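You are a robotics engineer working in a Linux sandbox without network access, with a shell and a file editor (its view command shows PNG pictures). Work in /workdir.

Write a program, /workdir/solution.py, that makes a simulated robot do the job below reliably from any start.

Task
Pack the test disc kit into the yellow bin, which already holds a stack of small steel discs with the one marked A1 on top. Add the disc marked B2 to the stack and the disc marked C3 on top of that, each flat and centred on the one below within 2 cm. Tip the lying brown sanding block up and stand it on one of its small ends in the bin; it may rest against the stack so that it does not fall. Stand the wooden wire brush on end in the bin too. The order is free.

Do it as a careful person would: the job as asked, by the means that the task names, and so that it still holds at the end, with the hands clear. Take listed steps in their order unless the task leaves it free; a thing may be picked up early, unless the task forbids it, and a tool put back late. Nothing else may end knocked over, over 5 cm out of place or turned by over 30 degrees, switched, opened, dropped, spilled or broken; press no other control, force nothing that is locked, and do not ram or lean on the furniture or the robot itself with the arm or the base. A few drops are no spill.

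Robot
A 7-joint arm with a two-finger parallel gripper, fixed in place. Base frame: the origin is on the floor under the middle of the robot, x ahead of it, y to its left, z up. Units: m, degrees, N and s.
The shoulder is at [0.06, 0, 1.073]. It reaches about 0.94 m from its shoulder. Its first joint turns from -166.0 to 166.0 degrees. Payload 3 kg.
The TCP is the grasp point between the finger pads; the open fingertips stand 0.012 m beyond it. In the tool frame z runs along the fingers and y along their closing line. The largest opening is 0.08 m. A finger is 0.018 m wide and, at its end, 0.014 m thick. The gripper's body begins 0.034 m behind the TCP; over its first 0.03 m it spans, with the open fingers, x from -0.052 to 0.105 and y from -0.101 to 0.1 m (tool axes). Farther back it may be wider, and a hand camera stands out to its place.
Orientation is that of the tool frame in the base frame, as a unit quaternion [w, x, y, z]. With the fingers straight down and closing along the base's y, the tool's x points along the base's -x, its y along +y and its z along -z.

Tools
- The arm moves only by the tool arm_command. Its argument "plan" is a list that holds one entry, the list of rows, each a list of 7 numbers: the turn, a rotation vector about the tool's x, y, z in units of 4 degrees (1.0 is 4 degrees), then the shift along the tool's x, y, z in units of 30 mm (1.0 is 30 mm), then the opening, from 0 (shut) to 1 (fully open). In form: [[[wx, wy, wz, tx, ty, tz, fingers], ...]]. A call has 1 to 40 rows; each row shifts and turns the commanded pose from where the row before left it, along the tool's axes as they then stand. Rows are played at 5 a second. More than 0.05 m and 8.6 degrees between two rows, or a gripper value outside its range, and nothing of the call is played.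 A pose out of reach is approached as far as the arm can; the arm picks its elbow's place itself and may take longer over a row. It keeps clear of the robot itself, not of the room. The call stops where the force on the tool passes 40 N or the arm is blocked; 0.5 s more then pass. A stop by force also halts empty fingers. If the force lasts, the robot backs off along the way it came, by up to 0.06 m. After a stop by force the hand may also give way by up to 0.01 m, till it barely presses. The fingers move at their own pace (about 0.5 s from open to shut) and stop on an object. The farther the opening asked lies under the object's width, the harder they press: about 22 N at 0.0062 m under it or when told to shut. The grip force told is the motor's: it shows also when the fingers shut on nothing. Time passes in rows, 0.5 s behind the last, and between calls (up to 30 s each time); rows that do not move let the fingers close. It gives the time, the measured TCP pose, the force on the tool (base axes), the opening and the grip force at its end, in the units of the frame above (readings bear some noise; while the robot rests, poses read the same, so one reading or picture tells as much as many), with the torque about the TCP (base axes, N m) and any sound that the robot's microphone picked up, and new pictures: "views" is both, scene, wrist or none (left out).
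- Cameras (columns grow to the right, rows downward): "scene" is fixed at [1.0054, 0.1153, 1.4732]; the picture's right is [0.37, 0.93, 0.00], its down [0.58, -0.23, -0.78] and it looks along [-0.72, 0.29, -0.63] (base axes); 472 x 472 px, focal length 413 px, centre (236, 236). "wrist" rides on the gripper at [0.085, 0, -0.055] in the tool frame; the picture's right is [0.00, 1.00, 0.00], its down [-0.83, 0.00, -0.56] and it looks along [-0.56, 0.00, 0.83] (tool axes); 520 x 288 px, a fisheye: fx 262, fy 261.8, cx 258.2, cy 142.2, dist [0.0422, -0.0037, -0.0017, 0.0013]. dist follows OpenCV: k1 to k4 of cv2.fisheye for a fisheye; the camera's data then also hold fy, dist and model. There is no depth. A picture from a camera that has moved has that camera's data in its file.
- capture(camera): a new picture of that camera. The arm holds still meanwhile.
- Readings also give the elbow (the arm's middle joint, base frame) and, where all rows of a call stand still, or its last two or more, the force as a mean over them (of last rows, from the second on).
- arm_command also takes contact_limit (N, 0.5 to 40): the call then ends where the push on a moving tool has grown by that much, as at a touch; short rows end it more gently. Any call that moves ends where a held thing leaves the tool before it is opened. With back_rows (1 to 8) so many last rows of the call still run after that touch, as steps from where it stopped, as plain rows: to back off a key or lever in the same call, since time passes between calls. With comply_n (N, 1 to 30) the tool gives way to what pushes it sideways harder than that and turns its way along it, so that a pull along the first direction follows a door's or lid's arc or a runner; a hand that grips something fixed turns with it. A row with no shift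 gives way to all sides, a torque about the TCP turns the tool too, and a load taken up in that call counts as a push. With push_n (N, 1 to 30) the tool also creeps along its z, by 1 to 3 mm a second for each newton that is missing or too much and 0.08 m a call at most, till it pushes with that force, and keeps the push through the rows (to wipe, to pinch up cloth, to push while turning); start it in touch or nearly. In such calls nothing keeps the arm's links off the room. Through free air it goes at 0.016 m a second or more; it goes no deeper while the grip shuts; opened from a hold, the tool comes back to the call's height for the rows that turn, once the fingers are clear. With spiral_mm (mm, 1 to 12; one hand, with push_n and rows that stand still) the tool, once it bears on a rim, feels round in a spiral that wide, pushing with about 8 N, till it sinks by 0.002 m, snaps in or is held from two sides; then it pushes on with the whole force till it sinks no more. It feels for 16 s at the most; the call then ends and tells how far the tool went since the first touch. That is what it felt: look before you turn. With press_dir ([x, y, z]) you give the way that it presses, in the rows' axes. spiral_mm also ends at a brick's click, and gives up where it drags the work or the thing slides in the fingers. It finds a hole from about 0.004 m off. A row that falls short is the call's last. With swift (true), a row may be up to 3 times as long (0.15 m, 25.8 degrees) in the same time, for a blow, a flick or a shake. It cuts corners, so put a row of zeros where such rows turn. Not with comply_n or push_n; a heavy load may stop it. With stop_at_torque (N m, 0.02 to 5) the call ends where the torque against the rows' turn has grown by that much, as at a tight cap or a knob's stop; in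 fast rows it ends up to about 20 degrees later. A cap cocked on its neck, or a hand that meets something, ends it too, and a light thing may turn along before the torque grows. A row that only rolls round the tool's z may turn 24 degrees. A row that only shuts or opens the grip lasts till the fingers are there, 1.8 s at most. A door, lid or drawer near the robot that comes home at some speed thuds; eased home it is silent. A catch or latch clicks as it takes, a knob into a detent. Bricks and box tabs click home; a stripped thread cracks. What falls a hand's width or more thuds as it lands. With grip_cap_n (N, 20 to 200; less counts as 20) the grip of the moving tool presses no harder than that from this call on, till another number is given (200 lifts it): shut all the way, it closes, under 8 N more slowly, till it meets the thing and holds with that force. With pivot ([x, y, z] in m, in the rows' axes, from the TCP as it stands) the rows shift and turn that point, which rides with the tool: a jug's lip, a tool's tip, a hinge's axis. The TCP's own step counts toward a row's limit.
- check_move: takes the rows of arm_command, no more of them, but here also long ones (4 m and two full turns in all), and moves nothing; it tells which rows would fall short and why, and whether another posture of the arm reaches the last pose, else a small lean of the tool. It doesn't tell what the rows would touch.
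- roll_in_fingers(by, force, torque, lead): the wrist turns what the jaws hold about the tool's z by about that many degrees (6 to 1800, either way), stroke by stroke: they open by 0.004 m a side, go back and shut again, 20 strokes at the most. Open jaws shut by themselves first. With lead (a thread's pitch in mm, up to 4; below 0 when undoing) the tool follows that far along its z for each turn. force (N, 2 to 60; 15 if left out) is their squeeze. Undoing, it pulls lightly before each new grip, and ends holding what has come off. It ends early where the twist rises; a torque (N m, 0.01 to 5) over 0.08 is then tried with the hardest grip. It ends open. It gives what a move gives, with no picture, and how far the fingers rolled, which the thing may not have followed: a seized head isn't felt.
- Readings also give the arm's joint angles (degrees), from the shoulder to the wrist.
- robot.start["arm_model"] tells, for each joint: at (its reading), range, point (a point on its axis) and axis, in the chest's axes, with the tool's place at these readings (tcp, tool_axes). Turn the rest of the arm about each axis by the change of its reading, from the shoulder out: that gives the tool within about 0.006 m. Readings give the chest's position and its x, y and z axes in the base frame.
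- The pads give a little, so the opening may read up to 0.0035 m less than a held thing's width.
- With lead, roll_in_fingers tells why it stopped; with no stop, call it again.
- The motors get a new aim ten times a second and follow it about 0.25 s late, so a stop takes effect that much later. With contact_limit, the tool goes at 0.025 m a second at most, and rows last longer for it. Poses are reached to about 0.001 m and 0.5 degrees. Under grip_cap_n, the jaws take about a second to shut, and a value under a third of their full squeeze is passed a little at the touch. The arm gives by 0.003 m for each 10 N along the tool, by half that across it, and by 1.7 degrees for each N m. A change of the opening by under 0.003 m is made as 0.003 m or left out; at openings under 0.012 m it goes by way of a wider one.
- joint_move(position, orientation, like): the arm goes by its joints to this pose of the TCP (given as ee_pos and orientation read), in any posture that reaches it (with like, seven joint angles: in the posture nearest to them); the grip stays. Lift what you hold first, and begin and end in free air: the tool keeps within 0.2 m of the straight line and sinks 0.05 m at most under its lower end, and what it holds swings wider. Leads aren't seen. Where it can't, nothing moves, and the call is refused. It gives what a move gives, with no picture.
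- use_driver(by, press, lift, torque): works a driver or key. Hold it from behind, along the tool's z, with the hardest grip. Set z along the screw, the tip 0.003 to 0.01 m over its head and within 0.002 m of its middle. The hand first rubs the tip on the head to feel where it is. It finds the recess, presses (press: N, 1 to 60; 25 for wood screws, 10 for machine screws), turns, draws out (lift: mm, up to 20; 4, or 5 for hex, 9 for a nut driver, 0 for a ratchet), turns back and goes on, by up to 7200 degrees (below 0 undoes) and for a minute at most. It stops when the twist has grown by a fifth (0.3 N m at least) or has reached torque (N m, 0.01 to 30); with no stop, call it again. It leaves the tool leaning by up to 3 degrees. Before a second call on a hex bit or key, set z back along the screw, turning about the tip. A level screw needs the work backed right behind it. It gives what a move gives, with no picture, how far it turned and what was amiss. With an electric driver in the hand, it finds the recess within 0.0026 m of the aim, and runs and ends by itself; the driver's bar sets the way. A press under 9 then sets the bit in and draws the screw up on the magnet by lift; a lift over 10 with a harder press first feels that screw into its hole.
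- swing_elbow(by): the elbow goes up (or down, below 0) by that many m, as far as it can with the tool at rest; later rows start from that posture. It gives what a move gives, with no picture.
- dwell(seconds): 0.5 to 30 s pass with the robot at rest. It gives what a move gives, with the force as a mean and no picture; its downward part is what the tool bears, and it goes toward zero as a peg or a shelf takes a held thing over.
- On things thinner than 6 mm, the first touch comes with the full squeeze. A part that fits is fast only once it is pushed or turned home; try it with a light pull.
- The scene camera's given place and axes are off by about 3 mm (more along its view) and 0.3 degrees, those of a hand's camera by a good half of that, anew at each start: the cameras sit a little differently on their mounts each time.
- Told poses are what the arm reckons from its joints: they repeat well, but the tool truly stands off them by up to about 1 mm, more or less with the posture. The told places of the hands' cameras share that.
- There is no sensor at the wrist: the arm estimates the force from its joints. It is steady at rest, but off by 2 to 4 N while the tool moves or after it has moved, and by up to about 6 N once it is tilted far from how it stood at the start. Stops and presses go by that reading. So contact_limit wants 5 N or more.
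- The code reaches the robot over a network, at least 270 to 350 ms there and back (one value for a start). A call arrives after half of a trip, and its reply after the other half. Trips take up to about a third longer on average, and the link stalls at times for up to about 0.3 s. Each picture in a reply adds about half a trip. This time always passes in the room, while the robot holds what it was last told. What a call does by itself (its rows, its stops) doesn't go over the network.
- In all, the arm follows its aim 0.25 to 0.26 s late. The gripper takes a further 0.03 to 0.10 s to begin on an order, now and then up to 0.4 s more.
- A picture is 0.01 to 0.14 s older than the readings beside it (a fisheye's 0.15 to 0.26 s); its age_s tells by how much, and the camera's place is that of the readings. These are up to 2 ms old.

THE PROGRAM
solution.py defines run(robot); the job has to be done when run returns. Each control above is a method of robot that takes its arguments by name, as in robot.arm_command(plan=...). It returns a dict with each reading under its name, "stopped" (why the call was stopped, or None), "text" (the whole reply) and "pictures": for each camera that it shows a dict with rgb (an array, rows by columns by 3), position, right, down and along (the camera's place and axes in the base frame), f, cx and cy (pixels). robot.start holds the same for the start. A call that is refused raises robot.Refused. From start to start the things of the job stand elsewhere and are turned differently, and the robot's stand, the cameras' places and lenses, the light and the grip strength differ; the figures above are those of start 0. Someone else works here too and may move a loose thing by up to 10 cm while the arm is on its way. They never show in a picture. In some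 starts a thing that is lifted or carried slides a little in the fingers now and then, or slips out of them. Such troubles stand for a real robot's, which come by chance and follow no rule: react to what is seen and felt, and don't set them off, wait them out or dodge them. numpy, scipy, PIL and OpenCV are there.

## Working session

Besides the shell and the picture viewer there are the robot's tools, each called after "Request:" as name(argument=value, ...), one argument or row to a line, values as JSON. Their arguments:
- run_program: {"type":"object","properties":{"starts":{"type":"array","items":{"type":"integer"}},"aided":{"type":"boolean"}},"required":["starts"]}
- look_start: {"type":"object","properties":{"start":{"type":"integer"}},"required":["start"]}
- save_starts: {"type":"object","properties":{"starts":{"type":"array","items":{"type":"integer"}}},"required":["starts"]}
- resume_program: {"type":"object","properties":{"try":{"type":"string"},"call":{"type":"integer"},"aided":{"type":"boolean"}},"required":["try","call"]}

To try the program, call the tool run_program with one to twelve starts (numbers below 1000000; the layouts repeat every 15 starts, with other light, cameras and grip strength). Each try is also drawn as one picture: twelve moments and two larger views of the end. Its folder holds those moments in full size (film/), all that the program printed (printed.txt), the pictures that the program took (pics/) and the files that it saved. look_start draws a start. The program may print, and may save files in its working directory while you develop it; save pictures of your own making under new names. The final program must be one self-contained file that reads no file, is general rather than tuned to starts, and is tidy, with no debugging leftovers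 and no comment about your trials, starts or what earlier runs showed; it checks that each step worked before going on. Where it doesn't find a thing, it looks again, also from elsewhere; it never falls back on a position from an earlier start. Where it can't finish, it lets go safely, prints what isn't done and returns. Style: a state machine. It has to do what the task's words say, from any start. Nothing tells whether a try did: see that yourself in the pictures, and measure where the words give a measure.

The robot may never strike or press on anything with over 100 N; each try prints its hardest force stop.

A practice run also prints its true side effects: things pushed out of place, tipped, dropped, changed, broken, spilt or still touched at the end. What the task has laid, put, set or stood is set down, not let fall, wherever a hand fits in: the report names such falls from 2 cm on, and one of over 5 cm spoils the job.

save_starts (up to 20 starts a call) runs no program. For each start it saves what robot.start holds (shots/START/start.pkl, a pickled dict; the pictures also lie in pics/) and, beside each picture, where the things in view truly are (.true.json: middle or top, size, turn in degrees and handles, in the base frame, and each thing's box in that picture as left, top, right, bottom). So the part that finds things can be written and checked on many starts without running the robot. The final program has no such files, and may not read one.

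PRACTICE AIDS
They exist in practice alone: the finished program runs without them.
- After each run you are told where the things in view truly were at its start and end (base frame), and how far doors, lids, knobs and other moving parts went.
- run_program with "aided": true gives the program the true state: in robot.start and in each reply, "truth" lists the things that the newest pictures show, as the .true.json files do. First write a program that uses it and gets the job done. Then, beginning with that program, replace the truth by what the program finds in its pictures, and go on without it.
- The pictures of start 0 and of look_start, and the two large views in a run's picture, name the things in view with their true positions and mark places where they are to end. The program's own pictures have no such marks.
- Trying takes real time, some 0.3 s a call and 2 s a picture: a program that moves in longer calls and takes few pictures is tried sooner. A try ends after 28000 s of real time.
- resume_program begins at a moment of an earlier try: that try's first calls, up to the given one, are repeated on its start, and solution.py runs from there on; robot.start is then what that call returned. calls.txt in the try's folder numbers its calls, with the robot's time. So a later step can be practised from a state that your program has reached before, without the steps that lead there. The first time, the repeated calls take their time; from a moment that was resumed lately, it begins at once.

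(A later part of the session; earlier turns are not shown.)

```bash
cd /workdir && sed -n 860,1160p solution.py
```

```text
            q, later = model.follow([routes[k][stage] for k in free], q, rounds=16)
            postures[free, stage], strain = q, np.maximum(strain, later)
        lean = np.array([angle_between(routes[k][0].R[:, 2], -Z) for k in free])
        cost[free] = np.where(strain < STRAIN_LIMIT, crowding[free] + strain + lean / 100, np.inf)
    return cost, crowding, postures


def weigh_picks(model, room, move, picks):
    routes = [[thing @ grip.tool, overhead(thing @ grip.tool), *lift_route(move.shape, thing, grip, model.shoulder)]
              for thing, grip in picks]
    return weigh(model, room, routes, move.opening)


def weigh_goals(model, room, move, held):
    tools = [goal @ held.inverse() for _, goal in move.goals]
    cost, _, postures = weigh(model, room, [[tool, above(tool, parts_at(move.shape, held))] for tool in tools], move.opening)
    return cost + [extra for extra, _ in move.goals], postures[:, 1]


def travel(start, ends):
    return 0.15 * np.abs(ends - start).max(-1)


def make_plan(model, room, move, banned=()):
    """The easiest way to take the thing that also lets it be put down, or None."""
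    picks = [(thing, grip) for thing in move.likes for grip in move.grips
             if not any((thing @ grip.tool).gap(tool)[0] < 0.01 and (thing @ grip.tool).gap(tool)[1] < 25 for tool in banned)]
    if not picks or not move.goals:
        return None
    cost, crowding, postures = weigh_picks(model, room, move, picks)
    best, goals = None, {}
    for k in np.argsort(cost)[:np.isfinite(cost).sum()]:
        if best and cost[k] > best.cost:
            break
        thing, grip = picks[k]
        key = grip.held.R.tobytes()
        if key not in goals:
            goals[key] = weigh_goals(model, room, move, grip.held)
        total = cost[k] + np.min(goals[key][0] + travel(postures[k, -1], goals[key][1]))
        if total < (best.cost if best else np.inf):
            best = Plan(total, crowding[k], thing, grip, postures[k, 1])
    return best


# ---------------------------------------------------------------------------- taking pictures


class Eyes:
    def __init__(self, arm):
        self.arm, self.mount_error = arm, np.zeros(3)

    def scene(self, hidden=()):
        return View(self.arm.robot.capture(camera="scene")["pictures"]["scene"], hidden)

    def wrist(self):
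        fingers = [self.arm.pose.apply(part) for part in finger_parts(self.arm.width)]
        return View(self.arm.robot.capture(camera="wrist")["pictures"]["wrist"], fingers, self.mount_error)

    def look(self, target, offset, lowest, rolls=range(0, 360, 30)):
        """A wrist view of the target from about that offset, with the hand no lower than lowest."""
        arm = self.arm
        outward = level(target + offset - arm.model.shoulder)
        for reach in (0.78, 0.68, 0.55):
            eye = target + offset - unit(outward) * max(0, np.linalg.norm(outward) - reach)
            ahead, poses = unit(target - eye), []
            for roll in rolls:
                side = unit(np.cross(ahead, turn(Z, roll) @ X))
                rotation = np.column_stack([np.cross(side, ahead), side, ahead]) @ turn(Y, 28)
                poses.append(above(Pose(eye - rotation @ CAMERA_AT, rotation), (), lowest))
            postures, strain = arm.model.solve(poses)
            for k in np.argsort(strain + travel(arm.joints, postures))[:3]:
                if strain[k] < STRAIN_LIMIT and self.rise(lowest) and arm.jump(poses[k], postures[k]):
                    return self.wrist()
        return None

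    def rise(self, lowest):
        """Lifts the empty hand into free air, drawing it in a little where straight up is out of reach."""
        arm = self.arm
        goal = above(arm.pose, (), lowest)
        if goal.gap(arm.pose)[0] < 0.01:
            return True
        inward = unit(level(arm.model.shoulder - goal.p))
        goals = [goal.shifted(inward * by) for by in (0, 0.04, 0.1)]
        return arm.move(next((goal for goal in goals if arm.can_follow(goal)), goals[-1]))

    def calibrate(self, rests, centre, views):
        """Finds how far the wrist camera is off its told place, from views of one disc with the hand
        turned different ways.  Returns the disc's true pose, or None where too few views show it."""
        seen = [(view, fit(DISC, disc, [view], (0.01, 0.01, 0.03, 0, 0, 0)))
                for view in views for disc in locate(DISC, rests, [view], centre, 0.06)[:1]]
        seen = [(view, disc) for view, disc in seen if agreement(DISC, disc, view) > 0.8]
        if len(seen) < 3:
            return None
        middle = np.mean([disc.p for _, disc in seen], axis=0)
        rest = min(rests, key=lambda rest: abs(rest.p[2] - middle[2])).shifted(level(middle))
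        rows = np.vstack([np.hstack([np.eye(3)[:, :2], -view.axes.T]) for view, _ in seen])
        misses = np.concatenate([disc.p - rest.p for _, disc in seen])
        answer = np.linalg.solve(rows.T @ rows + np.diag([0, 0, 0.1, 0.1, 2]), rows.T @ misses)
        if np.abs(rows @ answer - misses).max() > 0.008:
            return None
        self.mount_error = self.mount_error + answer[2:]
        for view in views:
            view.eye = view.eye + answer[2:] @ view.axes
        return rest.shifted(np.append(answer[:2], 0))



# ---------------------------------------------------------------------------- the job

ITEMS = {"B2": DISC, "C3": DISC, "block": BLOCK, "brush": BRUSH}
UNDER = {"B2": "A1", "C3": "B2"}
TASKS = {"B2": "disc B2 is not on the stack", "C3": "disc C3 is not on the stack",
         "block": "the sanding block does not stand in the bin", "brush": "the wire brush does not stand in the bin"}
MAX_SETBACKS = 8
WORK_AREA = np.array([0.4, 0.4, TABLE])


class State(Enum):
    FIND_BIN = auto()
    SURVEY = auto()
    CHOOSE = auto()
    FIND = auto()
    PLAN = auto()
    DRAG = auto()
    GRASP = auto()
    LIFT = auto()
    CARRY = auto()
    SET_DOWN = auto()
    PUT_BACK = auto()
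    CHECK = auto()
    FINISH = auto()
    END = auto()


class Job:
    """Each state is the method of its name and returns the next state."""

    def __init__(self, robot):
        self.robot, self.arm = robot, Arm(robot)
        self.eyes = Eyes(self.arm)
        self.box = None                                 # the bin's pose
        self.packed = {}                                # poses in the bin's frame, by name
        self.places = {item: [] for item in ITEMS}      # where to look first for each item
        self.table = []                                 # points known to lie over the table
        self.mislaid = set()                            # items that may lie any side up
        self.setbacks = Counter()
        self.item = self.thing = self.views = self.room = self.move = self.chosen = self.held = self.goal = None
        self.banned = []

    def run(self):
        state = State.FIND_BIN
        while state is not State.END:
            state = self.step(state)
        undone = [task for item, task in TASKS.items() if item not in self.packed]
        print("Not done: " + "; ".join(undone) + "." if undone else "The kit is packed.")

    def step(self, state):
        try:
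            return getattr(self, state.name.lower())()
        except (self.robot.Refused, RuntimeError, ValueError) as fault:
            if state is State.FINISH:
                then = State.END
            elif state is State.PUT_BACK or not self.packed or self.setbacks[self.item] > MAX_SETBACKS:
                then = State.FINISH
            else:
                then = State.PUT_BACK if self.loaded() else State.CHOOSE
            return self.setback(f"{state.name} broke off ({fault})", then)

    # ---- what is known

    @property
    def shape(self):
        return ITEMS[self.item]

    def solids(self):
        inside = [(ITEMS.get(name, DISC), self.box @ pose) for name, pose in self.packed.items()]
        return [(BIN, self.box), *inside] if self.box else []

    def free_air(self):
        return max([FREE_AIR] + [np.vstack(parts_at(*solid))[:, 2].max() + 0.07 for solid in self.solids()])

    def in_bin(self, point):
        return depth_inside(self.box.apply(BIN.parts[0]), point) > 0

    def loaded(self):
        return self.arm.opening == 0 and self.arm.width > 0.005

    def holding(self, within=0.006):
        return abs(self.arm.width - self.move.width) < within

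    def rests(self, item, in_bin):
        """The heights and tilts at which the item may be at rest, the likeliest last."""
        ground = TABLE + BIN_FLOOR * in_bin
        if ITEMS[item] is DISC:
            on_stack = [self.box.p[2] + self.packed[UNDER[item]].p[2] + DISC_HEIGHT] if in_bin else []
            return [Pose(z * Z, np.eye(3)) for z in [ground + DISC_HEIGHT / 2, *on_stack]]
        if ITEMS[item] is BLOCK:
            return [Pose((ground + height / 2) * Z, tilt) for height, tilt in zip(BLOCK_SIZE, (ON_END, ON_SIDE, np.eye(3)))]
        rolls = ((0.013, -83), (0.013, 83), (0.02, 180)) * (item in self.mislaid) + ((0.02, 0),)
        return [Pose((ground + height) * Z, turn(X, roll)) for height, roll in rolls]

    def hover(self, tool):
        return above(tool, parts_at(self.shape, self.held))

    def slope(self, tool):
        """How steeply the brush would hang from the tool at this pose."""
        return angle_between((tool @ self.held).R[:, 0], self.thing.R[:, 0])

    def setback(self, reason, then):
        print(f"{self.item or 'bin'}: {reason}")
        self.setbacks[self.item] += 1
        return then

    # ---- looking

    def look(self, target, offset, **options):
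        return self.eyes.look(target, offset, self.free_air(), **options)

    def look_from_both_sides(self, target, side, height):
        views = [self.look(target, way * side + height * Z) for way in (-1, 1)]
        return [view for view in views if view]

    def wide_views(self):
        """The scene camera's view, then wrist views from high up all over the work area."""
        yield self.eyes.scene()
        for offset in [np.zeros(3), *ring(0.27, 0, 6)]:
            view = self.look(WORK_AREA + offset, 0.45 * Z)
            if view:
                yield view

    def candidates(self, item, view):
        """Points outside the bin where the view may show the item."""
        found = find_shape(ITEMS[item], self.rests(item, False)[-1], [view], WORK_AREA, 0.6)
        return [pose.p for score, pose in found if score > 0.36 and not self.in_bin(pose.p)]

    def hints(self):
        yield from list(self.places[self.item])
        for view in self.wide_views():
            view.hide([self.box.apply(np.vstack(BIN.parts))] + [part for s in self.solids() for part in parts_at(*s)])
            yield from self.candidates(self.item, view)

    def identify(self, disc, view):
        """Reads the disc's mark, from nearer by where the first view does not show it clearly.
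        A disc that shows none is the one that is missing."""
        mark = read_mark(disc, [view])
        if mark is None and self.arm.feel(above(self.arm.pose.shifted(-0.1 * Z), (), self.free_air() - 0.055)):
            mark = read_mark(disc, [self.eyes.wrist()])
        return self.item if mark is None and self.item in self.mislaid and fits(DISC, disc, [view]) > 0.88 else mark

    def still_at(self, thing, within, least_fit):
        """The thing's pose in a new wrist view, or None where that shows it is not so near to this pose."""
        view = self.eyes.wrist()
        sight = np.linspace(view.eye, np.vstack(parts_at(self.shape, thing)), 40)
        if not self.in_bin(thing.p) and np.any(self.in_bin(sight) & (sight[..., 2] < TABLE + BIN_RIM)):
            view.hide(parts_at(BIN, self.box))
            if np.isnan(agreement(self.shape, thing, view)):
                return thing
        play = (0.005, 0.005, 0, 0, 0, 0 if self.shape is DISC else 3)
        seen = fit(self.shape, thing, [view], play, reaches=(14, 8, 5, 3, 2, 2))
        if fits(self.shape, seen, [view]) < least_fit or seen.gap(thing)[0] > within:
            return None
        return None if self.shape is DISC and read_mark(seen, [view]) not in (None, self.item) else seen

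    def measure_hold(self):
        """Finds how the thing sits in the fingers (but for a firmly held brush, whose head is out of
        view); returns the view, with that thing blanked out."""
        view, tool, grip = self.eyes.wrist(), self.arm.pose, self.chosen.grip
        guess = tool @ self.held
        if grip.swings:
            hinge = (tool @ grip.held).apply(BRUSH_GRIP)
            swings = [turn(tool.R[:, 1], by) @ guess.R for by in range(-45, 46)]
            guess = max([Pose(hinge - R @ BRUSH_GRIP, R) for R in swings], key=lambda hang: wood_match(hang, view))
        spin = 0 if self.shape is DISC else 2
        seen = fit(self.shape, guess, [view], (0.005, 0.001, 0.004, 1, 3, spin), tool.R, (16, 10, 6, 3, 3, 2, 2))
        if fits(self.shape, seen, [view]) > 0.6 and (grip.swings or self.shape is not BRUSH):
            self.held = tool.inverse() @ seen
        view.hide(parts_at(self.shape, tool @ self.held, bristles=True))
        return view

    def aim(self, view):
        """Centres a disc's goal on the disc below; false where the view does not show the stack and
        the bin where they were."""
        top = self.box @ self.packed[next(name for name in ("C3", "B2", "A1") if name in self.packed)]
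        seen = fit(DISC, top, [view], (0.004, 0.004, 0, 0, 0, 0))
        stack, walls = agreement(DISC, seen, view), agreement(BIN, self.box, view)
        if self.shape is DISC and stack > 0.7:
            self.goal = Pose(seen.p + DISC_HEIGHT * Z, self.goal.R)
            return True
        return not (stack < 0.35 or walls < 0.35)

    # ---- states

    def find_bin(self):
        for wide in self.wide_views():
            spot = find_yellow(wide, WORK_AREA, 0.7)
            view = None if spot is None else self.look(spot, 0.45 * Z)
            for box in locate(BIN, [Pose(TABLE * Z, np.eye(3))], [view], spot) if view else []:
                self.box = box
                return State.CHECK if self.packed else State.SURVEY
        return self.setback("not found", State.FINISH)
```

```bash
cd /workdir && sed -n 1160,1440p solution.py
```

```text
    def survey(self):
        """Looks at the stack with the hand turned four ways."""
        centre = self.box.apply([0, 0.06, 0.08])
        views = [self.look(centre, 0.23 * Z, rolls=(roll - 20, roll, roll + 20)) for roll in range(0, 360, 90)]
        views = [view for view in views if view]
        tops = [Pose((TABLE + BIN_FLOOR + (count - 0.5) * DISC_HEIGHT) * Z, np.eye(3)) for count in range(2, 6)]
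        stack = self.eyes.calibrate(tops, centre, views)
        if stack:
            self.box = fit(BIN, self.box, views, ON_A_LEVEL, reaches=(20, 12, 6, 3, 2, 2))
        if not stack or fits(BIN, self.box, views) < 0.8:
            return self.setback("its stack was not made out", State.FIND_BIN if self.setbacks[None] < 3 else State.FINISH)
        self.packed["A1"] = self.box.inverse() @ stack
        self.table += list(self.box.apply(BIN.parts[0]))
        first = View(self.robot.start["pictures"]["scene"])
        self.places = {item: self.candidates(item, first) for item in ITEMS}
        return State.CHOOSE

    def choose(self):
        """An item that gives trouble waits for the others, but the tall brush always comes last."""
        ready = [item for item in ITEMS if item not in self.packed and UNDER.get(item, "A1") in self.packed
                 and self.setbacks[item] < MAX_SETBACKS]
        if not ready:
            return State.FINISH
        item = min(ready, key=lambda item: (item == "brush", self.setbacks[item] > MAX_SETBACKS / 2))
        if item != self.item:
            self.item, self.banned = item, []
        return State.FIND

    def find(self):
        if self.arm.opening < FULL_OPENING:
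            self.arm.set_fingers(FULL_OPENING)
        tried = []
        for hint in self.hints():
            if any(np.linalg.norm(level(hint - point)) < 0.03 for point in tried):
                continue
            tried.append(hint)
            view = self.look(level(hint) + (TABLE + 0.02) * Z, (0.29 if self.shape is DISC else 0.34) * Z)
            for thing in locate(self.shape, self.rests(self.item, self.in_bin(hint)), [view], hint) if view else []:
                mark = self.identify(thing, view) if self.shape is DISC else self.item
                if mark:
                    self.places[mark] = [thing.p]
                    self.table += list(np.vstack(parts_at(self.shape, thing)))
                    tried.append(thing.p)
                if mark == self.item:
                    self.thing, self.views = thing, [view]
                    return State.PLAN
        self.places[self.item] = []
        self.mislaid.add(self.item)
        self.setbacks[self.item] += 3
        return self.setback("not found", State.CHECK)

    def plan(self):
        centre = self.thing.apply(BRUSH_GRIP / 2) if self.shape is BRUSH else self.thing.p
        side = np.cross(Z, unit(level(centre - self.arm.model.shoulder)))
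        views = self.look_from_both_sides(centre, 0.1 * side, 0.35)
        thing = fit(self.shape, self.thing, views + self.views, ON_A_LEVEL)
        if not views or not max(agreement(self.shape, thing, view) for view in views) > 0.65:
            return self.setback("no longer where it was seen", State.CHOOSE)
        self.thing, self.room = thing, Room(self.solids(), views + self.views, self.shape, thing)
        self.move = self.move_for(thing)
        self.chosen = make_plan(self.arm.model, self.room, self.move, self.banned)
        lying = self.shape is not DISC and abs(thing.R[2, 0]) < 0.5 and not self.in_bin(thing.p)
        cramped = self.chosen and self.chosen.crowding > (1.2 if self.shape is BLOCK else 3)
        if lying and (not self.chosen or (cramped and self.setbacks[self.item] < MAX_SETBACKS / 2)):
            drag = drag_move(self.arm.model, self.room, self.move, thing, np.array(self.table))
            way = make_plan(self.arm.model, self.room, drag)
            if way:
                self.move, self.chosen = drag, way
                return State.DRAG
        if self.chosen:
            return State.GRASP
        self.banned = []
        self.setbacks[self.item] += 2
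        return self.setback("no room for the hand", State.CHOOSE)

    def move_for(self, thing):
        if self.shape is DISC:
            return stack_move(thing, self.box @ self.packed[UNDER[self.item]])
        if self.shape is BRUSH:
            return brush_move(thing, self.box, [pose for shape, pose in self.solids() if shape is DISC])
        if abs(thing.R[2, 0]) > 0.5:
            return block_move(thing, self.box)
        return tip_move(thing, free_spots(self.room, thing, np.array(self.table)))

    def approach(self):
        """Brings the open hand close to the thing and looks once more; the tool's pose for the grip.
        No pose of the hand is tried twice on a thing that stays where it is."""
        arm, thing, grip = self.arm, self.chosen.thing, self.chosen.grip
        tool = thing @ grip.tool
        self.banned.append(tool)
        arm.set_fingers(self.move.opening)
        high = above(overhead(tool), (), self.free_air())
        arrived = self.eyes.rise(self.free_air()) and arm.jump(high, self.chosen.posture) and arm.feel(backed_off(tool))
        seen = arrived and self.still_at(thing, 0.012, 0.75)
        if not seen:
            return None
        self.thing = seen
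        return seen @ grip.tool

    def withdraw(self):
        """Takes the open hand back along the fingers and then up."""
        self.arm.move(backed_off(self.arm.pose), speed=0.08)
        self.eyes.rise(self.free_air())

    def let_go(self):
        self.arm.set_fingers(self.move.opening, rows=6)
        self.withdraw()

    def drag(self):
        arm, tool = self.arm, self.approach()
        if tool is None:
            return self.setback("could not get at it", State.CHECK)
        cost, _ = weigh_goals(arm.model, self.room, self.move, self.chosen.grip.held)
        goal = self.move.goals[cost.argmin()][1]
        if arm.feel(backed_off(tool, 0.01)) and self.still_at(self.thing, 0.008, 0.5):
            arm.feel(backed_off(tool, -0.006), speed=0.012, limit=6)
        if abs(arm.pose.p[2] - tool.p[2]) < 0.005:
            arm.move((goal @ self.chosen.grip.tool).at_height(arm.pose.p[2]), speed=0.04,
                     push_n=8, press_dir=(-Z @ arm.pose.R).tolist())
            self.places[self.item] = [goal.p]
            self.mislaid.add(self.item)
        self.withdraw()
        return self.setback("drawn into the open", State.CHOOSE)

    def grasp(self):
        arm, tool = self.arm, self.approach()
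        if tool is None:
            return self.setback("could not get at it, or it has moved", State.CHECK)
        if not arm.feel(backed_off(tool, APPROACH - 0.005), tool):
            self.withdraw()
            return self.setback("the hand met something", State.CHECK)
        if self.still_at(self.thing, 0.018 if self.shape is BRUSH else 0.008, 0.5):
            self.held = self.chosen.grip.held
            arm.set_fingers(0, rows=8, grip_cap_n=20 if self.chosen.grip.swings else 200)
            if self.holding(0.0025):
                return State.LIFT
            arm.set_fingers(self.move.opening)
        self.withdraw()
        return self.setback("not between the fingers", State.CHOOSE)

    def lost(self):
        self.places[self.item] = [self.arm.pose.apply(self.held.p)]
        self.mislaid.add(self.item)
        self.arm.set_fingers(self.move.opening)
        return self.setback("slipped out of the fingers", State.CHECK)

    def lift(self):
        """Where the brush has swung less than planned, the hand tilts on by the rest."""
        arm, grip = self.arm, self.chosen.grip
        arm.move(*lift_route(self.shape, self.thing, grip, arm.model.shoulder), speed=0.1)
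        if not self.holding():
            return self.lost()
        self.measure_hold()
        for _ in range(2 if grip.swings else 0):
            hanging, wanted = (arm.pose @ self.held).R, (arm.pose @ grip.held).R
            tilts = [arm.pose.towards(Pose(arm.pose.p, hanging @ grip.held.R.T), share) for share in (1, 0.7, 0.4)]
            tilts = [tilted for tilted in tilts if arm.strain_along(tilted) < STRAIN_LIMIT]
            if not tilts or angle_between(hanging[:, 0], -Z) < angle_between(wanted[:, 0], -Z) + 8:
                break
            arm.move(tilts[0])
            self.measure_hold()
        return State.CARRY

    def transport(self, tool):
        """Carries the load to above the pose, turning the short or the long way round, else by the joints."""
        arm, hover = self.arm, self.hover(tool)
        height = max(arm.pose.p[2], hover.p[2])
        start, end = arm.pose.at_height(height), hover.at_height(height)
        extra = -360 * np.sign(rotation_vector(end.R @ start.R.T)[2])
        long_way = [start.towards(end, share).turned(turn(Z, extra * share)) for share in np.arange(1, 13) / 12]
        for route in ([start, end, hover], [start, *long_way, hover]):
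            if arm.strain_along(*route, tool) < 1.2 * STRAIN_LIMIT and arm.can_follow(*route):
                if arm.move(*route) and arm.strain_along(tool) < 1.5 * STRAIN_LIMIT:
                    return True
                break
        posture = arm.model.solve([tool])[0][0]
        return (self.holding() and arm.move(arm.pose.at_height(height + 0.06))
                and arm.jump(end.shifted(0.06 * Z), posture) and arm.move(hover))

    def carry(self):
        arm, held = self.arm, self.held
        cost, postures = weigh_goals(arm.model, self.room, self.move, held)
        if not np.isfinite(cost).any() or self.setbacks[self.item] >= MAX_SETBACKS:
            return self.setback("cannot be put down as it is held", State.PUT_BACK)
        best = np.argmin(cost + travel(arm.joints, postures))
        extra, self.goal = self.move.goals[best]
        self.move.goals[best] = (extra + 0.5, self.goal)    # a second try will favour another goal
        arrived = self.transport(self.goal @ held.inverse())
        if not self.holding():
            return self.lost()
        view = self.measure_hold()
        if not arrived:
            return self.setback("could not be carried there", State.CARRY)
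        if np.any(np.array(held.gap(self.held)) > (0.012, 6)):
            return self.setback("has shifted in the fingers", State.CARRY)
        if self.in_bin(self.goal.p) and not self.aim(view):
            return self.setback("the bin is not where it was", State.PUT_BACK)
        return State.SET_DOWN

    def set_down(self):
        arm, goal, tool = self.arm, self.goal, self.goal @ self.held.inverse()
        hover, doubt = self.hover(tool), (0.025 if self.shape is BRUSH else 0.012) * Z
        clear = arm.move(hover, speed=0.06) and arm.feel(tool.shifted(doubt), limit=6)
        landed = clear and not arm.feel(tool.shifted(-doubt), speed=0.012, limit=5) and arm.reading["stopped"]
        if not self.holding():
            return self.lost()
        if not landed:
            arm.move(hover, speed=0.06)
            self.measure_hold()
            return self.setback("did not land where it should", State.CARRY)
        self.let_go()
        self.places[self.item], self.banned = [goal.p], []
        if not self.in_bin(goal.p):
            self.setbacks[self.item] += 1
            return State.CHOOSE
        self.packed[self.item] = self.box.inverse() @ goal
        return State.CHECK

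    def put_back(self):
        """Sets the thing down where it was taken.  The brush lands on its head and is laid down about it."""
        arm, grip = self.arm, self.chosen.grip
        tool = self.thing @ grip.tool
        if grip.swings:
            tool = handle_arc(self.thing, tool, grip, self.slope(tool))[-1]
        if not (self.transport(tool) or arm.move(self.hover(arm.pose), self.hover(tool))):
            return self.setback("could not be carried back", State.FINISH)
        arm.feel(tool.shifted(-0.025 * Z), limit=6)
        for _ in range(5 if grip.swings else 0):
            self.measure_hold()
            if arm.feel(*handle_arc(arm.pose @ self.held, arm.pose, grip, -self.slope(arm.pose))):
                break
        self.let_go()
        return State.CHECK

    def check(self):
        """Looks into the bin and keeps as packed only what stands there as it should."""
        views = self.look_from_both_sides(self.box.apply([0, 0.02, 0.1]), 0.09 * self.box.R[:, 0], 0.28)
        box = fit(BIN, self.box, views, ON_A_LEVEL, reaches=(14, 8, 5, 3, 2, 2))
        if fits(BIN, box, views) < 0.75:
            return self.setback("the bin has moved", State.FIND_BIN if self.setbacks[self.item] < MAX_SETBACKS else State.FINISH)
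        if box.gap(self.box)[0] > 0.0025 or box.gap(self.box)[1] > 1.2:
            self.box = box
        for item in [item for item in ITEMS if item in self.packed and not (item == "B2" and "C3" in self.packed)]:
            pose = self.seen_packed(item, views)
            if pose:
                self.packed[item] = self.box.inverse() @ pose
            else:
                self.places[item] = [self.box.apply(self.packed.pop(item).p)]
                self.item = item
                self.setback("does not stand as it should", None)
        return State.CHOOSE

    def seen_packed(self, item, views):
        shape, pose = ITEMS[item], self.box @ self.packed[item]
        if shape is DISC:
            below = self.box @ self.packed[UNDER[item]]
            found = locate(DISC, [pose], views, pose.p, 0.06)
            return found[0] if found and np.linalg.norm(level(found[0].p - below.p)) < 0.012 else None
        guesses, most = [pose], 15
        if shape is BRUSH:
            foot, most = pose.apply(BRUSH_FOOT), 25
            guesses = [pose.turned(self.box.R @ turn(X, -back) @ turn(Y, aside) @ self.box.R.T, foot)
                       for back, aside in product((0, 5, 10), (-4, 0, 4))]
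        seen = max([fit(shape, guess, views, (0.008, 0.008, 0.002, 4, 4, 8)) for guess in guesses],
                   key=lambda guess: fits(shape, guess, views))
        lean = angle_between(seen.R[:, 0], np.sign(seen.R[2, 0]) * Z)
        return seen if fits(shape, seen, views) > 0.5 and lean < most else None

    def finish(self):
        if self.loaded():
            self.arm.feel(self.arm.pose.at_height(TABLE))
            self.let_go()
        self.eyes.rise(self.free_air())
        return State.END


def run(robot):
    Job(robot).run()
```

Request:
run_program(
  starts=[2010,2011,2012,2013,2014,2015,2016,2017,2018,2019,2020,2021],
  aided=false,
)

```text
start 2010: the program ran to its end; ended at 303 s after 158 calls; force stops 0; side effects: none; picture: runs/031_start2010/film.png
truly, at the start (base frame, m): steel test disc middle [0.44, 0.745, 0.81], turned 133.0 degrees; steel test disc middle [0.109, 0.595, 0.874], turned 89.0 degrees; steel test disc middle [0.327, 0.554, 0.81], turned -151.0 degrees; sanding block middle [0.578, 0.247, 0.815], turned -180.0 degrees; parts bin middle [0.11, 0.665, 0.862], turned 179.0 degrees; wire brush middle [0.528, 0.513, 0.82], turned -157.0 degrees
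truly, at the end (base frame, m): steel test disc middle [0.109, 0.594, 0.894], turned 118.0 degrees; steel test disc middle [0.109, 0.595, 0.874], turned 89.0 degrees; steel test disc middle [0.109, 0.596, 0.914], turned -151.0 degrees; sanding block middle [0.112, 0.697, 0.859], turned -80.0 degrees; parts bin middle [0.11, 0.665, 0.862], turned 179.0 degrees; wire brush middle [0.158, 0.565, 0.937], turned 94.0 degrees; steel test disc middle [0.109, 0.595, 0.854], turned 89.0 degrees; steel test disc middle [0.109, 0.595, 0.834], turned 89.0 degrees; steel test disc middle [0.109, 0.595, 0.814], turned 89.0 degrees
truly, parts that move: kitchen scale tare button slides from 0 (shut) to 2 (open) mm: -0 at the start, -0 to -0 on the way, -0 at the end; mould cleaner bottle trigger turns from 0 (shut) to 20 (open) degrees: -0 at the start, -0 to -0 on the way, -0 at the end
brush: has shifted in the fingers
The kit is packed.

start 2011: the program ran to its end; ended at 304 s after 155 calls; force stops 0; side effects: none; picture: runs/031_start2011/film.png
truly, at the start (base frame, m): steel test disc middle [0.553, 0.393, 0.81], turned -88.0 degrees; steel test disc middle [0.247, 0.505, 0.874], turned -30.0 degrees; steel test disc middle [0.421, 0.593, 0.81], turned -101.0 degrees; sanding block middle [0.427, 0.273, 0.815], turned 175.0 degrees; parts bin middle [0.308, 0.47, 0.862], turned 60.0 degrees; wire brush middle [0.643, 0.569, 0.82], turned 142.0 degrees; steel test disc middle [0.247, 0.505, 0.854], turned -30.0 degrees; steel test disc middle [0.247, 0.505, 0.834], turned -30.0 degrees; steel test disc middle [0.247, 0.505, 0.814], turned -30.0 degrees
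truly, at the end (base frame, m): steel test disc middle [0.246, 0.505, 0.894], turned -89.0 degrees; steel test disc middle [0.247, 0.505, 0.874], turned -30.0 degrees; steel test disc middle [0.247, 0.505, 0.914], turned -176.0 degrees; sanding block middle [0.335, 0.453, 0.859], turned -33.0 degrees; parts bin middle [0.308, 0.47, 0.862], turned 60.0 degrees; wire brush middle [0.247, 0.566, 0.937], turned -30.0 degrees; steel test disc middle [0.247, 0.505, 0.854], turned -30.0 degrees; steel test disc middle [0.247, 0.505, 0.834], turned -30.0 degrees; steel test disc middle [0.247, 0.505, 0.814], turned -30.0 degrees; kitchen scale tare button middle [0.36, 0.706, 0.819], slid to -0.0 (shut 0.0, open 0.002)
truly, parts that move: kitchen scale tare button slides from 0 (shut) to 2 (open) mm: -0 at the start, -0 to -0 on the way, -0 at the end; mould cleaner bottle trigger turns from 0 (shut) to 20 (open) degrees: -0 at the start, -0 to -0 on the way, -0 at the end
The kit is packed.

start 2012: the program ran to its end; ended at 308 s after 158 calls; force stops 0; side effects: none; picture: runs/031_start2012/film.png
truly, at the start (base frame, m): steel test disc middle [0.6, 0.241, 0.81], turned -169.0 degrees; steel test disc middle [0.305, 0.508, 0.874], turned 145.0 degrees; steel test disc middle [0.45, 0.627, 0.81], turned 29.0 degrees; sanding block middle [0.407, 0.269, 0.815], turned 16.0 degrees; parts bin middle [0.248, 0.548, 0.862], turned -125.0 degrees; wire brush middle [0.58, 0.472, 0.82], turned -134.0 degrees
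truly, at the end (base frame, m): steel test disc middle [0.306, 0.506, 0.894], turned -95.0 degrees; steel test disc middle [0.305, 0.508, 0.874], turned 145.0 degrees; steel test disc middle [0.306, 0.507, 0.914], turned 29.0 degrees; sanding block middle [0.223, 0.566, 0.859], turned -32.0 degrees; parts bin middle [0.248, 0.548, 0.862], turned -125.0 degrees; wire brush middle [0.359, 0.531, 0.936], turned 143.0 degrees; steel test disc middle [0.305, 0.508, 0.854], turned 145.0 degrees; steel test disc middle [0.305, 0.508, 0.834], turned 145.0 degrees; steel test disc middle [0.305, 0.508, 0.814], turned 145.0 degrees; kitchen scale tare button middle [0.325, 0.671, 0.819], slid to -0.0 (shut 0.0, open 0.002)
truly, parts that move: kitchen scale tare button slides from 0 (shut) to 2 (open) mm: -0 at the start, -0 to -0 on the way, -0 at the end; mould cleaner bottle trigger turns from 0 (shut) to 20 (open) degrees: -0 at the start, -0 to -0 on the way, -0 at the end
The kit is packed.

start 2013: the program ran to its end; ended at 334 s after 171 calls; force stops 0; side effects: none; picture: runs/031_start2013/film.png
truly, at the start (base frame, m): steel test disc middle [0.561, 0.408, 0.81], turned -159.0 degrees; steel test disc middle [0.207, 0.51, 0.874], turned -35.0 degrees; steel test disc middle [0.388, 0.578, 0.81], turned -82.0 degrees; sanding block middle [0.528, 0.165, 0.815], turned -8.0 degrees; parts bin middle [0.264, 0.47, 0.862], turned 55.0 degrees; wire brush middle [0.555, 0.527, 0.82], turned -42.0 degrees
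truly, at the end (base frame, m): steel test disc middle [0.207, 0.511, 0.894], turned -57.0 degrees; steel test disc middle [0.207, 0.51, 0.874], turned -35.0 degrees; steel test disc middle [0.207, 0.511, 0.914], turned -142.0 degrees; sanding block middle [0.29, 0.451, 0.859], turned -32.0 degrees; parts bin middle [0.264, 0.47, 0.862], turned 55.0 degrees; wire brush middle [0.153, 0.485, 0.937], turned -42.0 degrees; steel test disc middle [0.207, 0.51, 0.854], turned -35.0 degrees; steel test disc middle [0.207, 0.51, 0.834], turned -35.0 degrees; steel test disc middle [0.207, 0.51, 0.814], turned -35.0 degrees; kitchen scale tare button middle [0.254, 0.671, 0.819], slid to -0.0 (shut 0.0, open 0.002); kitchen scale middle [0.276, 0.771, 0.809], turned -45.0 degrees
truly, parts that move: kitchen scale tare button slides from 0 (shut) to 2 (open) mm: -0 at the start, -0 to -0 on the way, -0 at the end
B2: could not get at it, or it has moved
The kit is packed.

start 2014: the program ran to its end; ended at 300 s after 157 calls; force stops 0; side effects: none; picture: runs/031_start2014/film.png
truly, at the start (base frame, m): steel test disc middle [0.423, 0.241, 0.81], turned 4.0 degrees; steel test disc middle [0.184, 0.495, 0.874], turned -45.0 degrees; steel test disc middle [0.323, 0.55, 0.81], turned 83.0 degrees; sanding block middle [0.604, 0.157, 0.815], turned 5.0 degrees; parts bin middle [0.233, 0.446, 0.862], turned 45.0 degrees; wire brush middle [0.555, 0.527, 0.82], turned -42.0 degrees; steel test disc middle [0.184, 0.495, 0.854], turned -45.0 degrees; steel test disc middle [0.184, 0.495, 0.834], turned -45.0 degrees
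truly, at the end (base frame, m): steel test disc middle [0.183, 0.496, 0.894], turned 153.0 degrees; steel test disc middle [0.184, 0.495, 0.874], turned -45.0 degrees; steel test disc middle [0.183, 0.497, 0.914], turned -6.0 degrees; sanding block middle [0.254, 0.424, 0.859], turned -48.0 degrees; parts bin middle [0.233, 0.446, 0.862], turned 45.0 degrees; wire brush middle [0.199, 0.553, 0.937], turned -42.0 degrees; steel test disc middle [0.184, 0.495, 0.854], turned -45.0 degrees; steel test disc middle [0.184, 0.495, 0.834], turned -45.0 degrees; steel test disc middle [0.184, 0.495, 0.814], turned -45.0 degrees; kitchen scale tare button middle [0.254, 0.671, 0.819], slid to -0.0 (shut 0.0, open 0.002); kitchen scale middle [0.275, 0.771, 0.809], turned -45.0 degrees
truly, parts that move: kitchen scale tare button slides from 0 (shut) to 2 (open) mm: -0 at the start, -0 to -0 on the way, -0 at the end; mould cleaner bottle trigger turns from 0 (shut) to 20 (open) degrees: -0 at the start, -0 to -0 on the way, -0 at the end
The kit is packed.

start 2015: the program ran to its end; ended at 373 s after 189 calls; force stops 0; side effects: none; picture: runs/031_start2015/film.png
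truly, at the start (base frame, m): steel test disc middle [0.499, 0.301, 0.81], turned 52.0 degrees; steel test disc middle [0.238, 0.558, 0.874], turned -139.0 degrees; steel test disc middle [0.431, 0.727, 0.81], turned 37.0 degrees; sanding block middle [0.404, 0.182, 0.815], turned 95.0 degrees; parts bin middle [0.185, 0.512, 0.862], turned -49.0 degrees; wire brush middle [0.549, 0.472, 0.82], turned -45.0 degrees
truly, at the end (base frame, m): steel test disc middle [0.238, 0.557, 0.894], turned 67.0 degrees; steel test disc middle [0.238, 0.558, 0.874], turned -138.0 degrees; steel test disc middle [0.236, 0.556, 0.914], turned 97.0 degrees; sanding block middle [0.164, 0.494, 0.859], turned 44.0 degrees; parts bin middle [0.185, 0.512, 0.862], turned -48.0 degrees; wire brush middle [0.227, 0.616, 0.937], turned -142.0 degrees; steel test disc middle [0.238, 0.558, 0.854], turned -138.0 degrees; steel test disc middle [0.238, 0.558, 0.834], turned -138.0 degrees; steel test disc middle [0.238, 0.558, 0.814], turned -138.0 degrees; kitchen scale tare button middle [0.254, 0.671, 0.819], slid to -0.0 (shut 0.0, open 0.002)
truly, parts that move: kitchen scale tare button slides from 0 (shut) to 2 (open) mm: -0 at the start, -0 to -0 on the way, -0 at the end; mould cleaner bottle trigger turns from 0 (shut) to 20 (open) degrees: -0 at the start, -0 to -0 on the way, -0 at the end
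C3: could not get at it, or it has moved
block: drawn into the open
The kit is packed.

start 2016: the program ran to its end; ended at 316 s after 155 calls; force stops 0; side effects: none; picture: runs/031_start2016/film.png
truly, at the start (base frame, m): steel test disc middle [0.485, 0.475, 0.81], turned 143.0 degrees; steel test disc middle [0.209, 0.467, 0.874], turned 112.0 degrees; steel test disc middle [0.361, 0.602, 0.81], turned 18.0 degrees; sanding block middle [0.406, 0.331, 0.815], turned -20.0 degrees; parts bin middle [0.182, 0.532, 0.862], turned -158.0 degrees; wire brush middle [0.617, 0.405, 0.82], turned 47.0 degrees; steel test disc middle [0.209, 0.467, 0.854], turned 112.0 degrees; steel test disc middle [0.209, 0.467, 0.834], turned 112.0 degrees; steel test disc middle [0.209, 0.467, 0.814], turned 112.0 degrees; kitchen scale tare button middle [0.289, 0.706, 0.819], slid to -0.0 (shut 0.0, open 0.002)
truly, at the end (base frame, m): steel test disc middle [0.207, 0.47, 0.894], turned 173.0 degrees; steel test disc middle [0.209, 0.467, 0.874], turned 112.0 degrees; steel test disc middle [0.207, 0.471, 0.914], turned -12.0 degrees; sanding block middle [0.171, 0.563, 0.859], turned -65.0 degrees; parts bin middle [0.182, 0.532, 0.862], turned -158.0 degrees; wire brush middle [0.268, 0.458, 0.936], turned 110.0 degrees; steel test disc middle [0.209, 0.467, 0.854], turned 112.0 degrees; steel test disc middle [0.209, 0.467, 0.834], turned 112.0 degrees; steel test disc middle [0.209, 0.467, 0.814], turned 112.0 degrees
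truly, parts that move: kitchen scale tare button slides from 0 (shut) to 2 (open) mm: -0 at the start, -0 to -0 on the way, -0 at the end; mould cleaner bottle trigger turns from 0 (shut) to 20 (open) degrees: -0 at the start, -0 to -0 on the way, -0 at the end
The kit is packed.

start 2017: the program ran to its end; ended at 341 s after 173 calls; force stops 0; side effects: none; picture: runs/031_start2017/film.png
truly, at the start (base frame, m): steel test disc middle [0.564, 0.29, 0.81], turned 99.0 degrees; steel test disc middle [0.114, 0.47, 0.874], turned 52.0 degrees; steel test disc middle [0.466, 0.537, 0.81], turned -122.0 degrees; sanding block middle [0.245, 0.39, 0.815], turned 56.0 degrees; parts bin middle [0.157, 0.525, 0.862], turned 142.0 degrees; wire brush middle [0.52, 0.635, 0.82], turned -49.0 degrees; steel test disc middle [0.115, 0.47, 0.854], turned 52.0 degrees
truly, at the end (base frame, m): steel test disc middle [0.114, 0.471, 0.894], turned 158.0 degrees; steel test disc middle [0.115, 0.47, 0.874], turned 52.0 degrees; steel test disc middle [0.115, 0.471, 0.914], turned -93.0 degrees; sanding block middle [0.176, 0.55, 0.859], turned -129.0 degrees; parts bin middle [0.157, 0.525, 0.862], turned 142.0 degrees; wire brush middle [0.137, 0.415, 0.936], turned 49.0 degrees; steel test disc middle [0.115, 0.47, 0.854], turned 52.0 degrees; steel test disc middle [0.115, 0.47, 0.834], turned 52.0 degrees; steel test disc middle [0.115, 0.47, 0.814], turned 52.0 degrees; kitchen scale tare button middle [0.254, 0.742, 0.819], slid to -0.0 (shut 0.0, open 0.002)
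truly, parts that move: kitchen scale tare button slides from 0 (shut) to 2 (open) mm: -0 at the start, -0 to -0 on the way, -0 at the end; mould cleaner bottle trigger turns from 0 (shut) to 20 (open) degrees: -0 at the start, -0 to -0 on the way, -0 at the end
block: drawn into the open
The kit is packed.

start 2018: the program ran to its end; ended at 345 s after 171 calls; force stops 0; side effects: none; picture: runs/031_start2018/film.png
truly, at the start (base frame, m): steel test disc middle [0.596, 0.474, 0.81], turned 98.0 degrees; steel test disc middle [0.307, 0.575, 0.874], turned 165.0 degrees; steel test disc middle [0.466, 0.699, 0.81], turned 138.0 degrees; sanding block middle [0.455, 0.378, 0.815], turned 163.0 degrees; parts bin middle [0.24, 0.593, 0.862], turned -105.0 degrees; wire brush middle [0.638, 0.585, 0.82], turned 123.0 degrees
truly, at the end (base frame, m): steel test disc middle [0.306, 0.576, 0.894], turned 146.0 degrees; steel test disc middle [0.307, 0.575, 0.874], turned 165.0 degrees; steel test disc middle [0.306, 0.577, 0.914], turned -177.0 degrees; sanding block middle [0.211, 0.601, 0.859], turned 162.0 degrees; parts bin middle [0.24, 0.593, 0.862], turned -105.0 degrees; wire brush middle [0.323, 0.517, 0.937], turned 169.0 degrees; steel test disc middle [0.307, 0.575, 0.854], turned 165.0 degrees; steel test disc middle [0.307, 0.575, 0.834], turned 165.0 degrees; steel test disc middle [0.307, 0.575, 0.814], turned 165.0 degrees; kitchen scale tare button middle [0.325, 0.742, 0.819], slid to -0.0 (shut 0.0, open 0.002)
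truly, parts that move: kitchen scale tare button slides from 0 (shut) to 2 (open) mm: -0 at the start, -0 to -0 on the way, -0 at the end; mould cleaner bottle trigger turns from 0 (shut) to 20 (open) degrees: -0 at the start, -0 to -0 on the way, -0 at the end
B2: could not get at it, or it has moved
The kit is packed.

start 2019: the program ran to its end; ended at 304 s after 158 calls; force stops 0; side effects: none; picture: runs/031_start2019/film.png
truly, at the start (base frame, m): steel test disc middle [0.571, -0.021, 0.81], turned -84.0 degrees; steel test disc middle [0.538, 0.409, 0.874], turned -130.0 degrees; steel test disc middle [0.709, 0.176, 0.81], turned 92.0 degrees; sanding block middle [0.483, -0.14, 0.815], turned 89.0 degrees; parts bin middle [0.493, 0.356, 0.862], turned -40.0 degrees; wire brush middle [0.758, -0.062, 0.82], turned -79.0 degrees
truly, at the end (base frame, m): steel test disc middle [0.539, 0.412, 0.894], turned -24.0 degrees; steel test disc middle [0.539, 0.409, 0.874], turned -130.0 degrees; steel test disc middle [0.54, 0.412, 0.914], turned 61.0 degrees; sanding block middle [0.475, 0.335, 0.859], turned -119.0 degrees; parts bin middle [0.493, 0.356, 0.862], turned -40.0 degrees; wire brush middle [0.519, 0.465, 0.937], turned -132.0 degrees; steel test disc middle [0.538, 0.409, 0.854], turned -130.0 degrees; steel test disc middle [0.538, 0.409, 0.834], turned -130.0 degrees; steel test disc middle [0.538, 0.409, 0.814], turned -130.0 degrees; kitchen scale tare button middle [0.704, 0.295, 0.819], slid to -0.0 (shut 0.0, open 0.002); kitchen scale middle [0.79, 0.35, 0.809], turned -90.0 degrees
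truly, parts that move: kitchen scale tare button slides from 0 (shut) to 2 (open) mm: -0 at the start, -0 to -0 on the way, -0 at the end
brush: has shifted in the fingers
The kit is packed.

start 2020: the program ran to its end; ended at 343 s after 179 calls; force stops 0; side effects: none; picture: runs/031_start2020/film.png
truly, at the start (base frame, m): steel test disc middle [0.505, 0.328, 0.81], turned -159.0 degrees; steel test disc middle [0.02, 0.717, 0.874], turned -45.0 degrees; steel test disc middle [0.303, 0.484, 0.81], turned 140.0 degrees; sanding block middle [0.44, 0.176, 0.815], turned 124.0 degrees; parts bin middle [0.069, 0.668, 0.862], turned 45.0 degrees; wire brush middle [0.486, 0.714, 0.82], turned -25.0 degrees
truly, at the end (base frame, m): steel test disc middle [0.019, 0.717, 0.894], turned 123.0 degrees; steel test disc middle [0.02, 0.717, 0.874], turned -45.0 degrees; steel test disc middle [0.019, 0.717, 0.914], turned 154.0 degrees; sanding block middle [0.09, 0.646, 0.859], turned -42.0 degrees; parts bin middle [0.069, 0.668, 0.862], turned 45.0 degrees; wire brush middle [-0.037, 0.702, 0.937], turned -48.0 degrees; steel test disc middle [0.02, 0.717, 0.854], turned -45.0 degrees; steel test disc middle [0.02, 0.717, 0.834], turned -45.0 degrees; steel test disc middle [0.02, 0.717, 0.814], turned -45.0 degrees; kitchen scale tare button middle [0.254, 0.742, 0.819], slid to -0.0 (shut 0.0, open 0.002); kitchen scale middle [0.275, 0.842, 0.809], turned -45.0 degrees
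truly, parts that move: kitchen scale tare button slides from 0 (shut) to 2 (open) mm: -0 at the start, -0 to -0 on the way, -0 at the end; mould cleaner bottle trigger turns from 0 (shut) to 20 (open) degrees: -0 at the start, -0 to -0 on the way, -0 at the end
B2: not between the fingers
brush: has shifted in the fingers
The kit is packed.

start 2021: the program ran to its end; ended at 301 s after 155 calls; force stops 0; side effects: none; picture: runs/031_start2021/film.png
truly, at the start (base frame, m): steel test disc middle [0.504, 0.408, 0.81], turned 24.0 degrees; steel test disc middle [0.204, 0.465, 0.874], turned -80.0 degrees; steel test disc middle [0.408, 0.671, 0.81], turned -154.0 degrees; sanding block middle [0.566, 0.255, 0.815], turned -35.0 degrees; parts bin middle [0.216, 0.396, 0.862], turned 10.0 degrees; wire brush middle [0.543, 0.537, 0.82], turned -40.0 degrees
truly, at the end (base frame, m): steel test disc middle [0.205, 0.467, 0.894], turned 24.0 degrees; steel test disc middle [0.204, 0.465, 0.874], turned -80.0 degrees; steel test disc middle [0.205, 0.469, 0.914], turned 175.0 degrees; sanding block middle [0.222, 0.367, 0.859], turned -72.0 degrees; parts bin middle [0.216, 0.396, 0.862], turned 10.0 degrees; wire brush middle [0.15, 0.486, 0.937], turned -87.0 degrees; steel test disc middle [0.204, 0.465, 0.854], turned -80.0 degrees; steel test disc middle [0.204, 0.465, 0.834], turned -80.0 degrees; steel test disc middle [0.204, 0.465, 0.814], turned -80.0 degrees; kitchen scale tare button middle [0.254, 0.671, 0.819], slid to -0.0 (shut 0.0, open 0.002)
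truly, parts that move: kitchen scale tare button slides from 0 (shut) to 2 (open) mm: -0 at the start, -0 to -0 on the way, -0 at the end; mould cleaner bottle trigger turns from 0 (shut) to 20 (open) degrees: -0 at the start, -0 to -0 on the way, -0 at the end
The kit is packed.
```

View /workdir/runs/031_start2015/film.png

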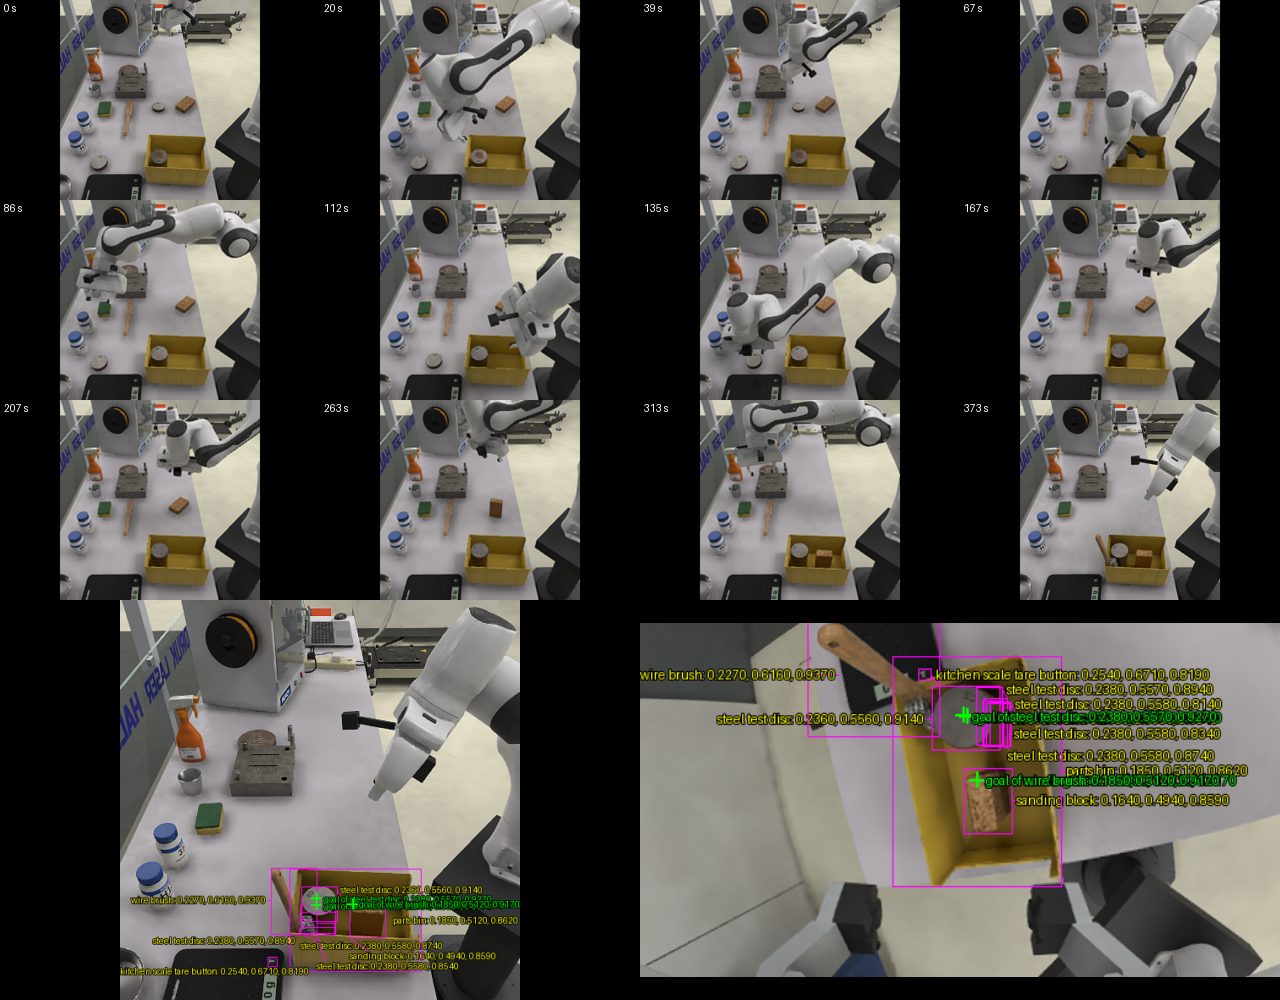

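```bash
cd /workdir && ls runs/031_start2015 runs/031_start2015/film && ls runs/031_start2015/pics | tail -6 && cat /tmp/s3.py && cp solution.py /tmp/solution_031.py
```

```text
runs/031_start2015:
calls.txt
film
film.png
pics
printed.txt
solution.py

runs/031_start2015/film:
00_0s.png
01_20s.png
02_39s.png
03_67s.png
04_86s.png
05_112s.png
06_135s.png
07_167s.png
08_207s.png
09_263s.png
10_313s.png
11_373s.png
214_wrist.json
214_wrist.png
223_wrist.json
223_wrist.png
226_wrist.json
226_wrist.png
import sys; sys.path.insert(0,'/workdir/dev')
from replay import *
r=Replay(sys.argv[1]); idx=[int(a) for a in sys.argv[3:]]
if not idx: print([i for i,(n,k,_) in enumerate(r.log) if n=='capture'])
else: mont([r.pic(i)['rgb'][...,::-1].copy() for i in idx],3,'/tmp/a.png',float(sys.argv[2]))
```

```bash
cd /workdir && cat > dev/endmont.py <<'EOF'
import sys, glob, cv2, numpy as np
run=sys.argv[1]
tiles=[]
for d in sorted(glob.glob(f'/workdir/runs/{run}_start*')):
    p=sorted(glob.glob(d+'/pics/*_wrist.png'))[-1]
    im=cv2.imread(p)
    im=cv2.resize(im[:, 110:410],None,fx=1.4,fy=1.4,interpolation=cv2.INTER_CUBIC)
    cv2.putText(im,d[-4:],(4,20),0,0.7,(0,255,0),2)
    tiles.append(im)
while len(tiles)%4: tiles.append(tiles[0]*0)
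cv2.imwrite('/tmp/a.png',np.vstack([np.hstack(tiles[i:i+4]) for i in range(0,len(tiles),4)]))
EOF
python dev/endmont.py 031
```

```text
(no output)
```

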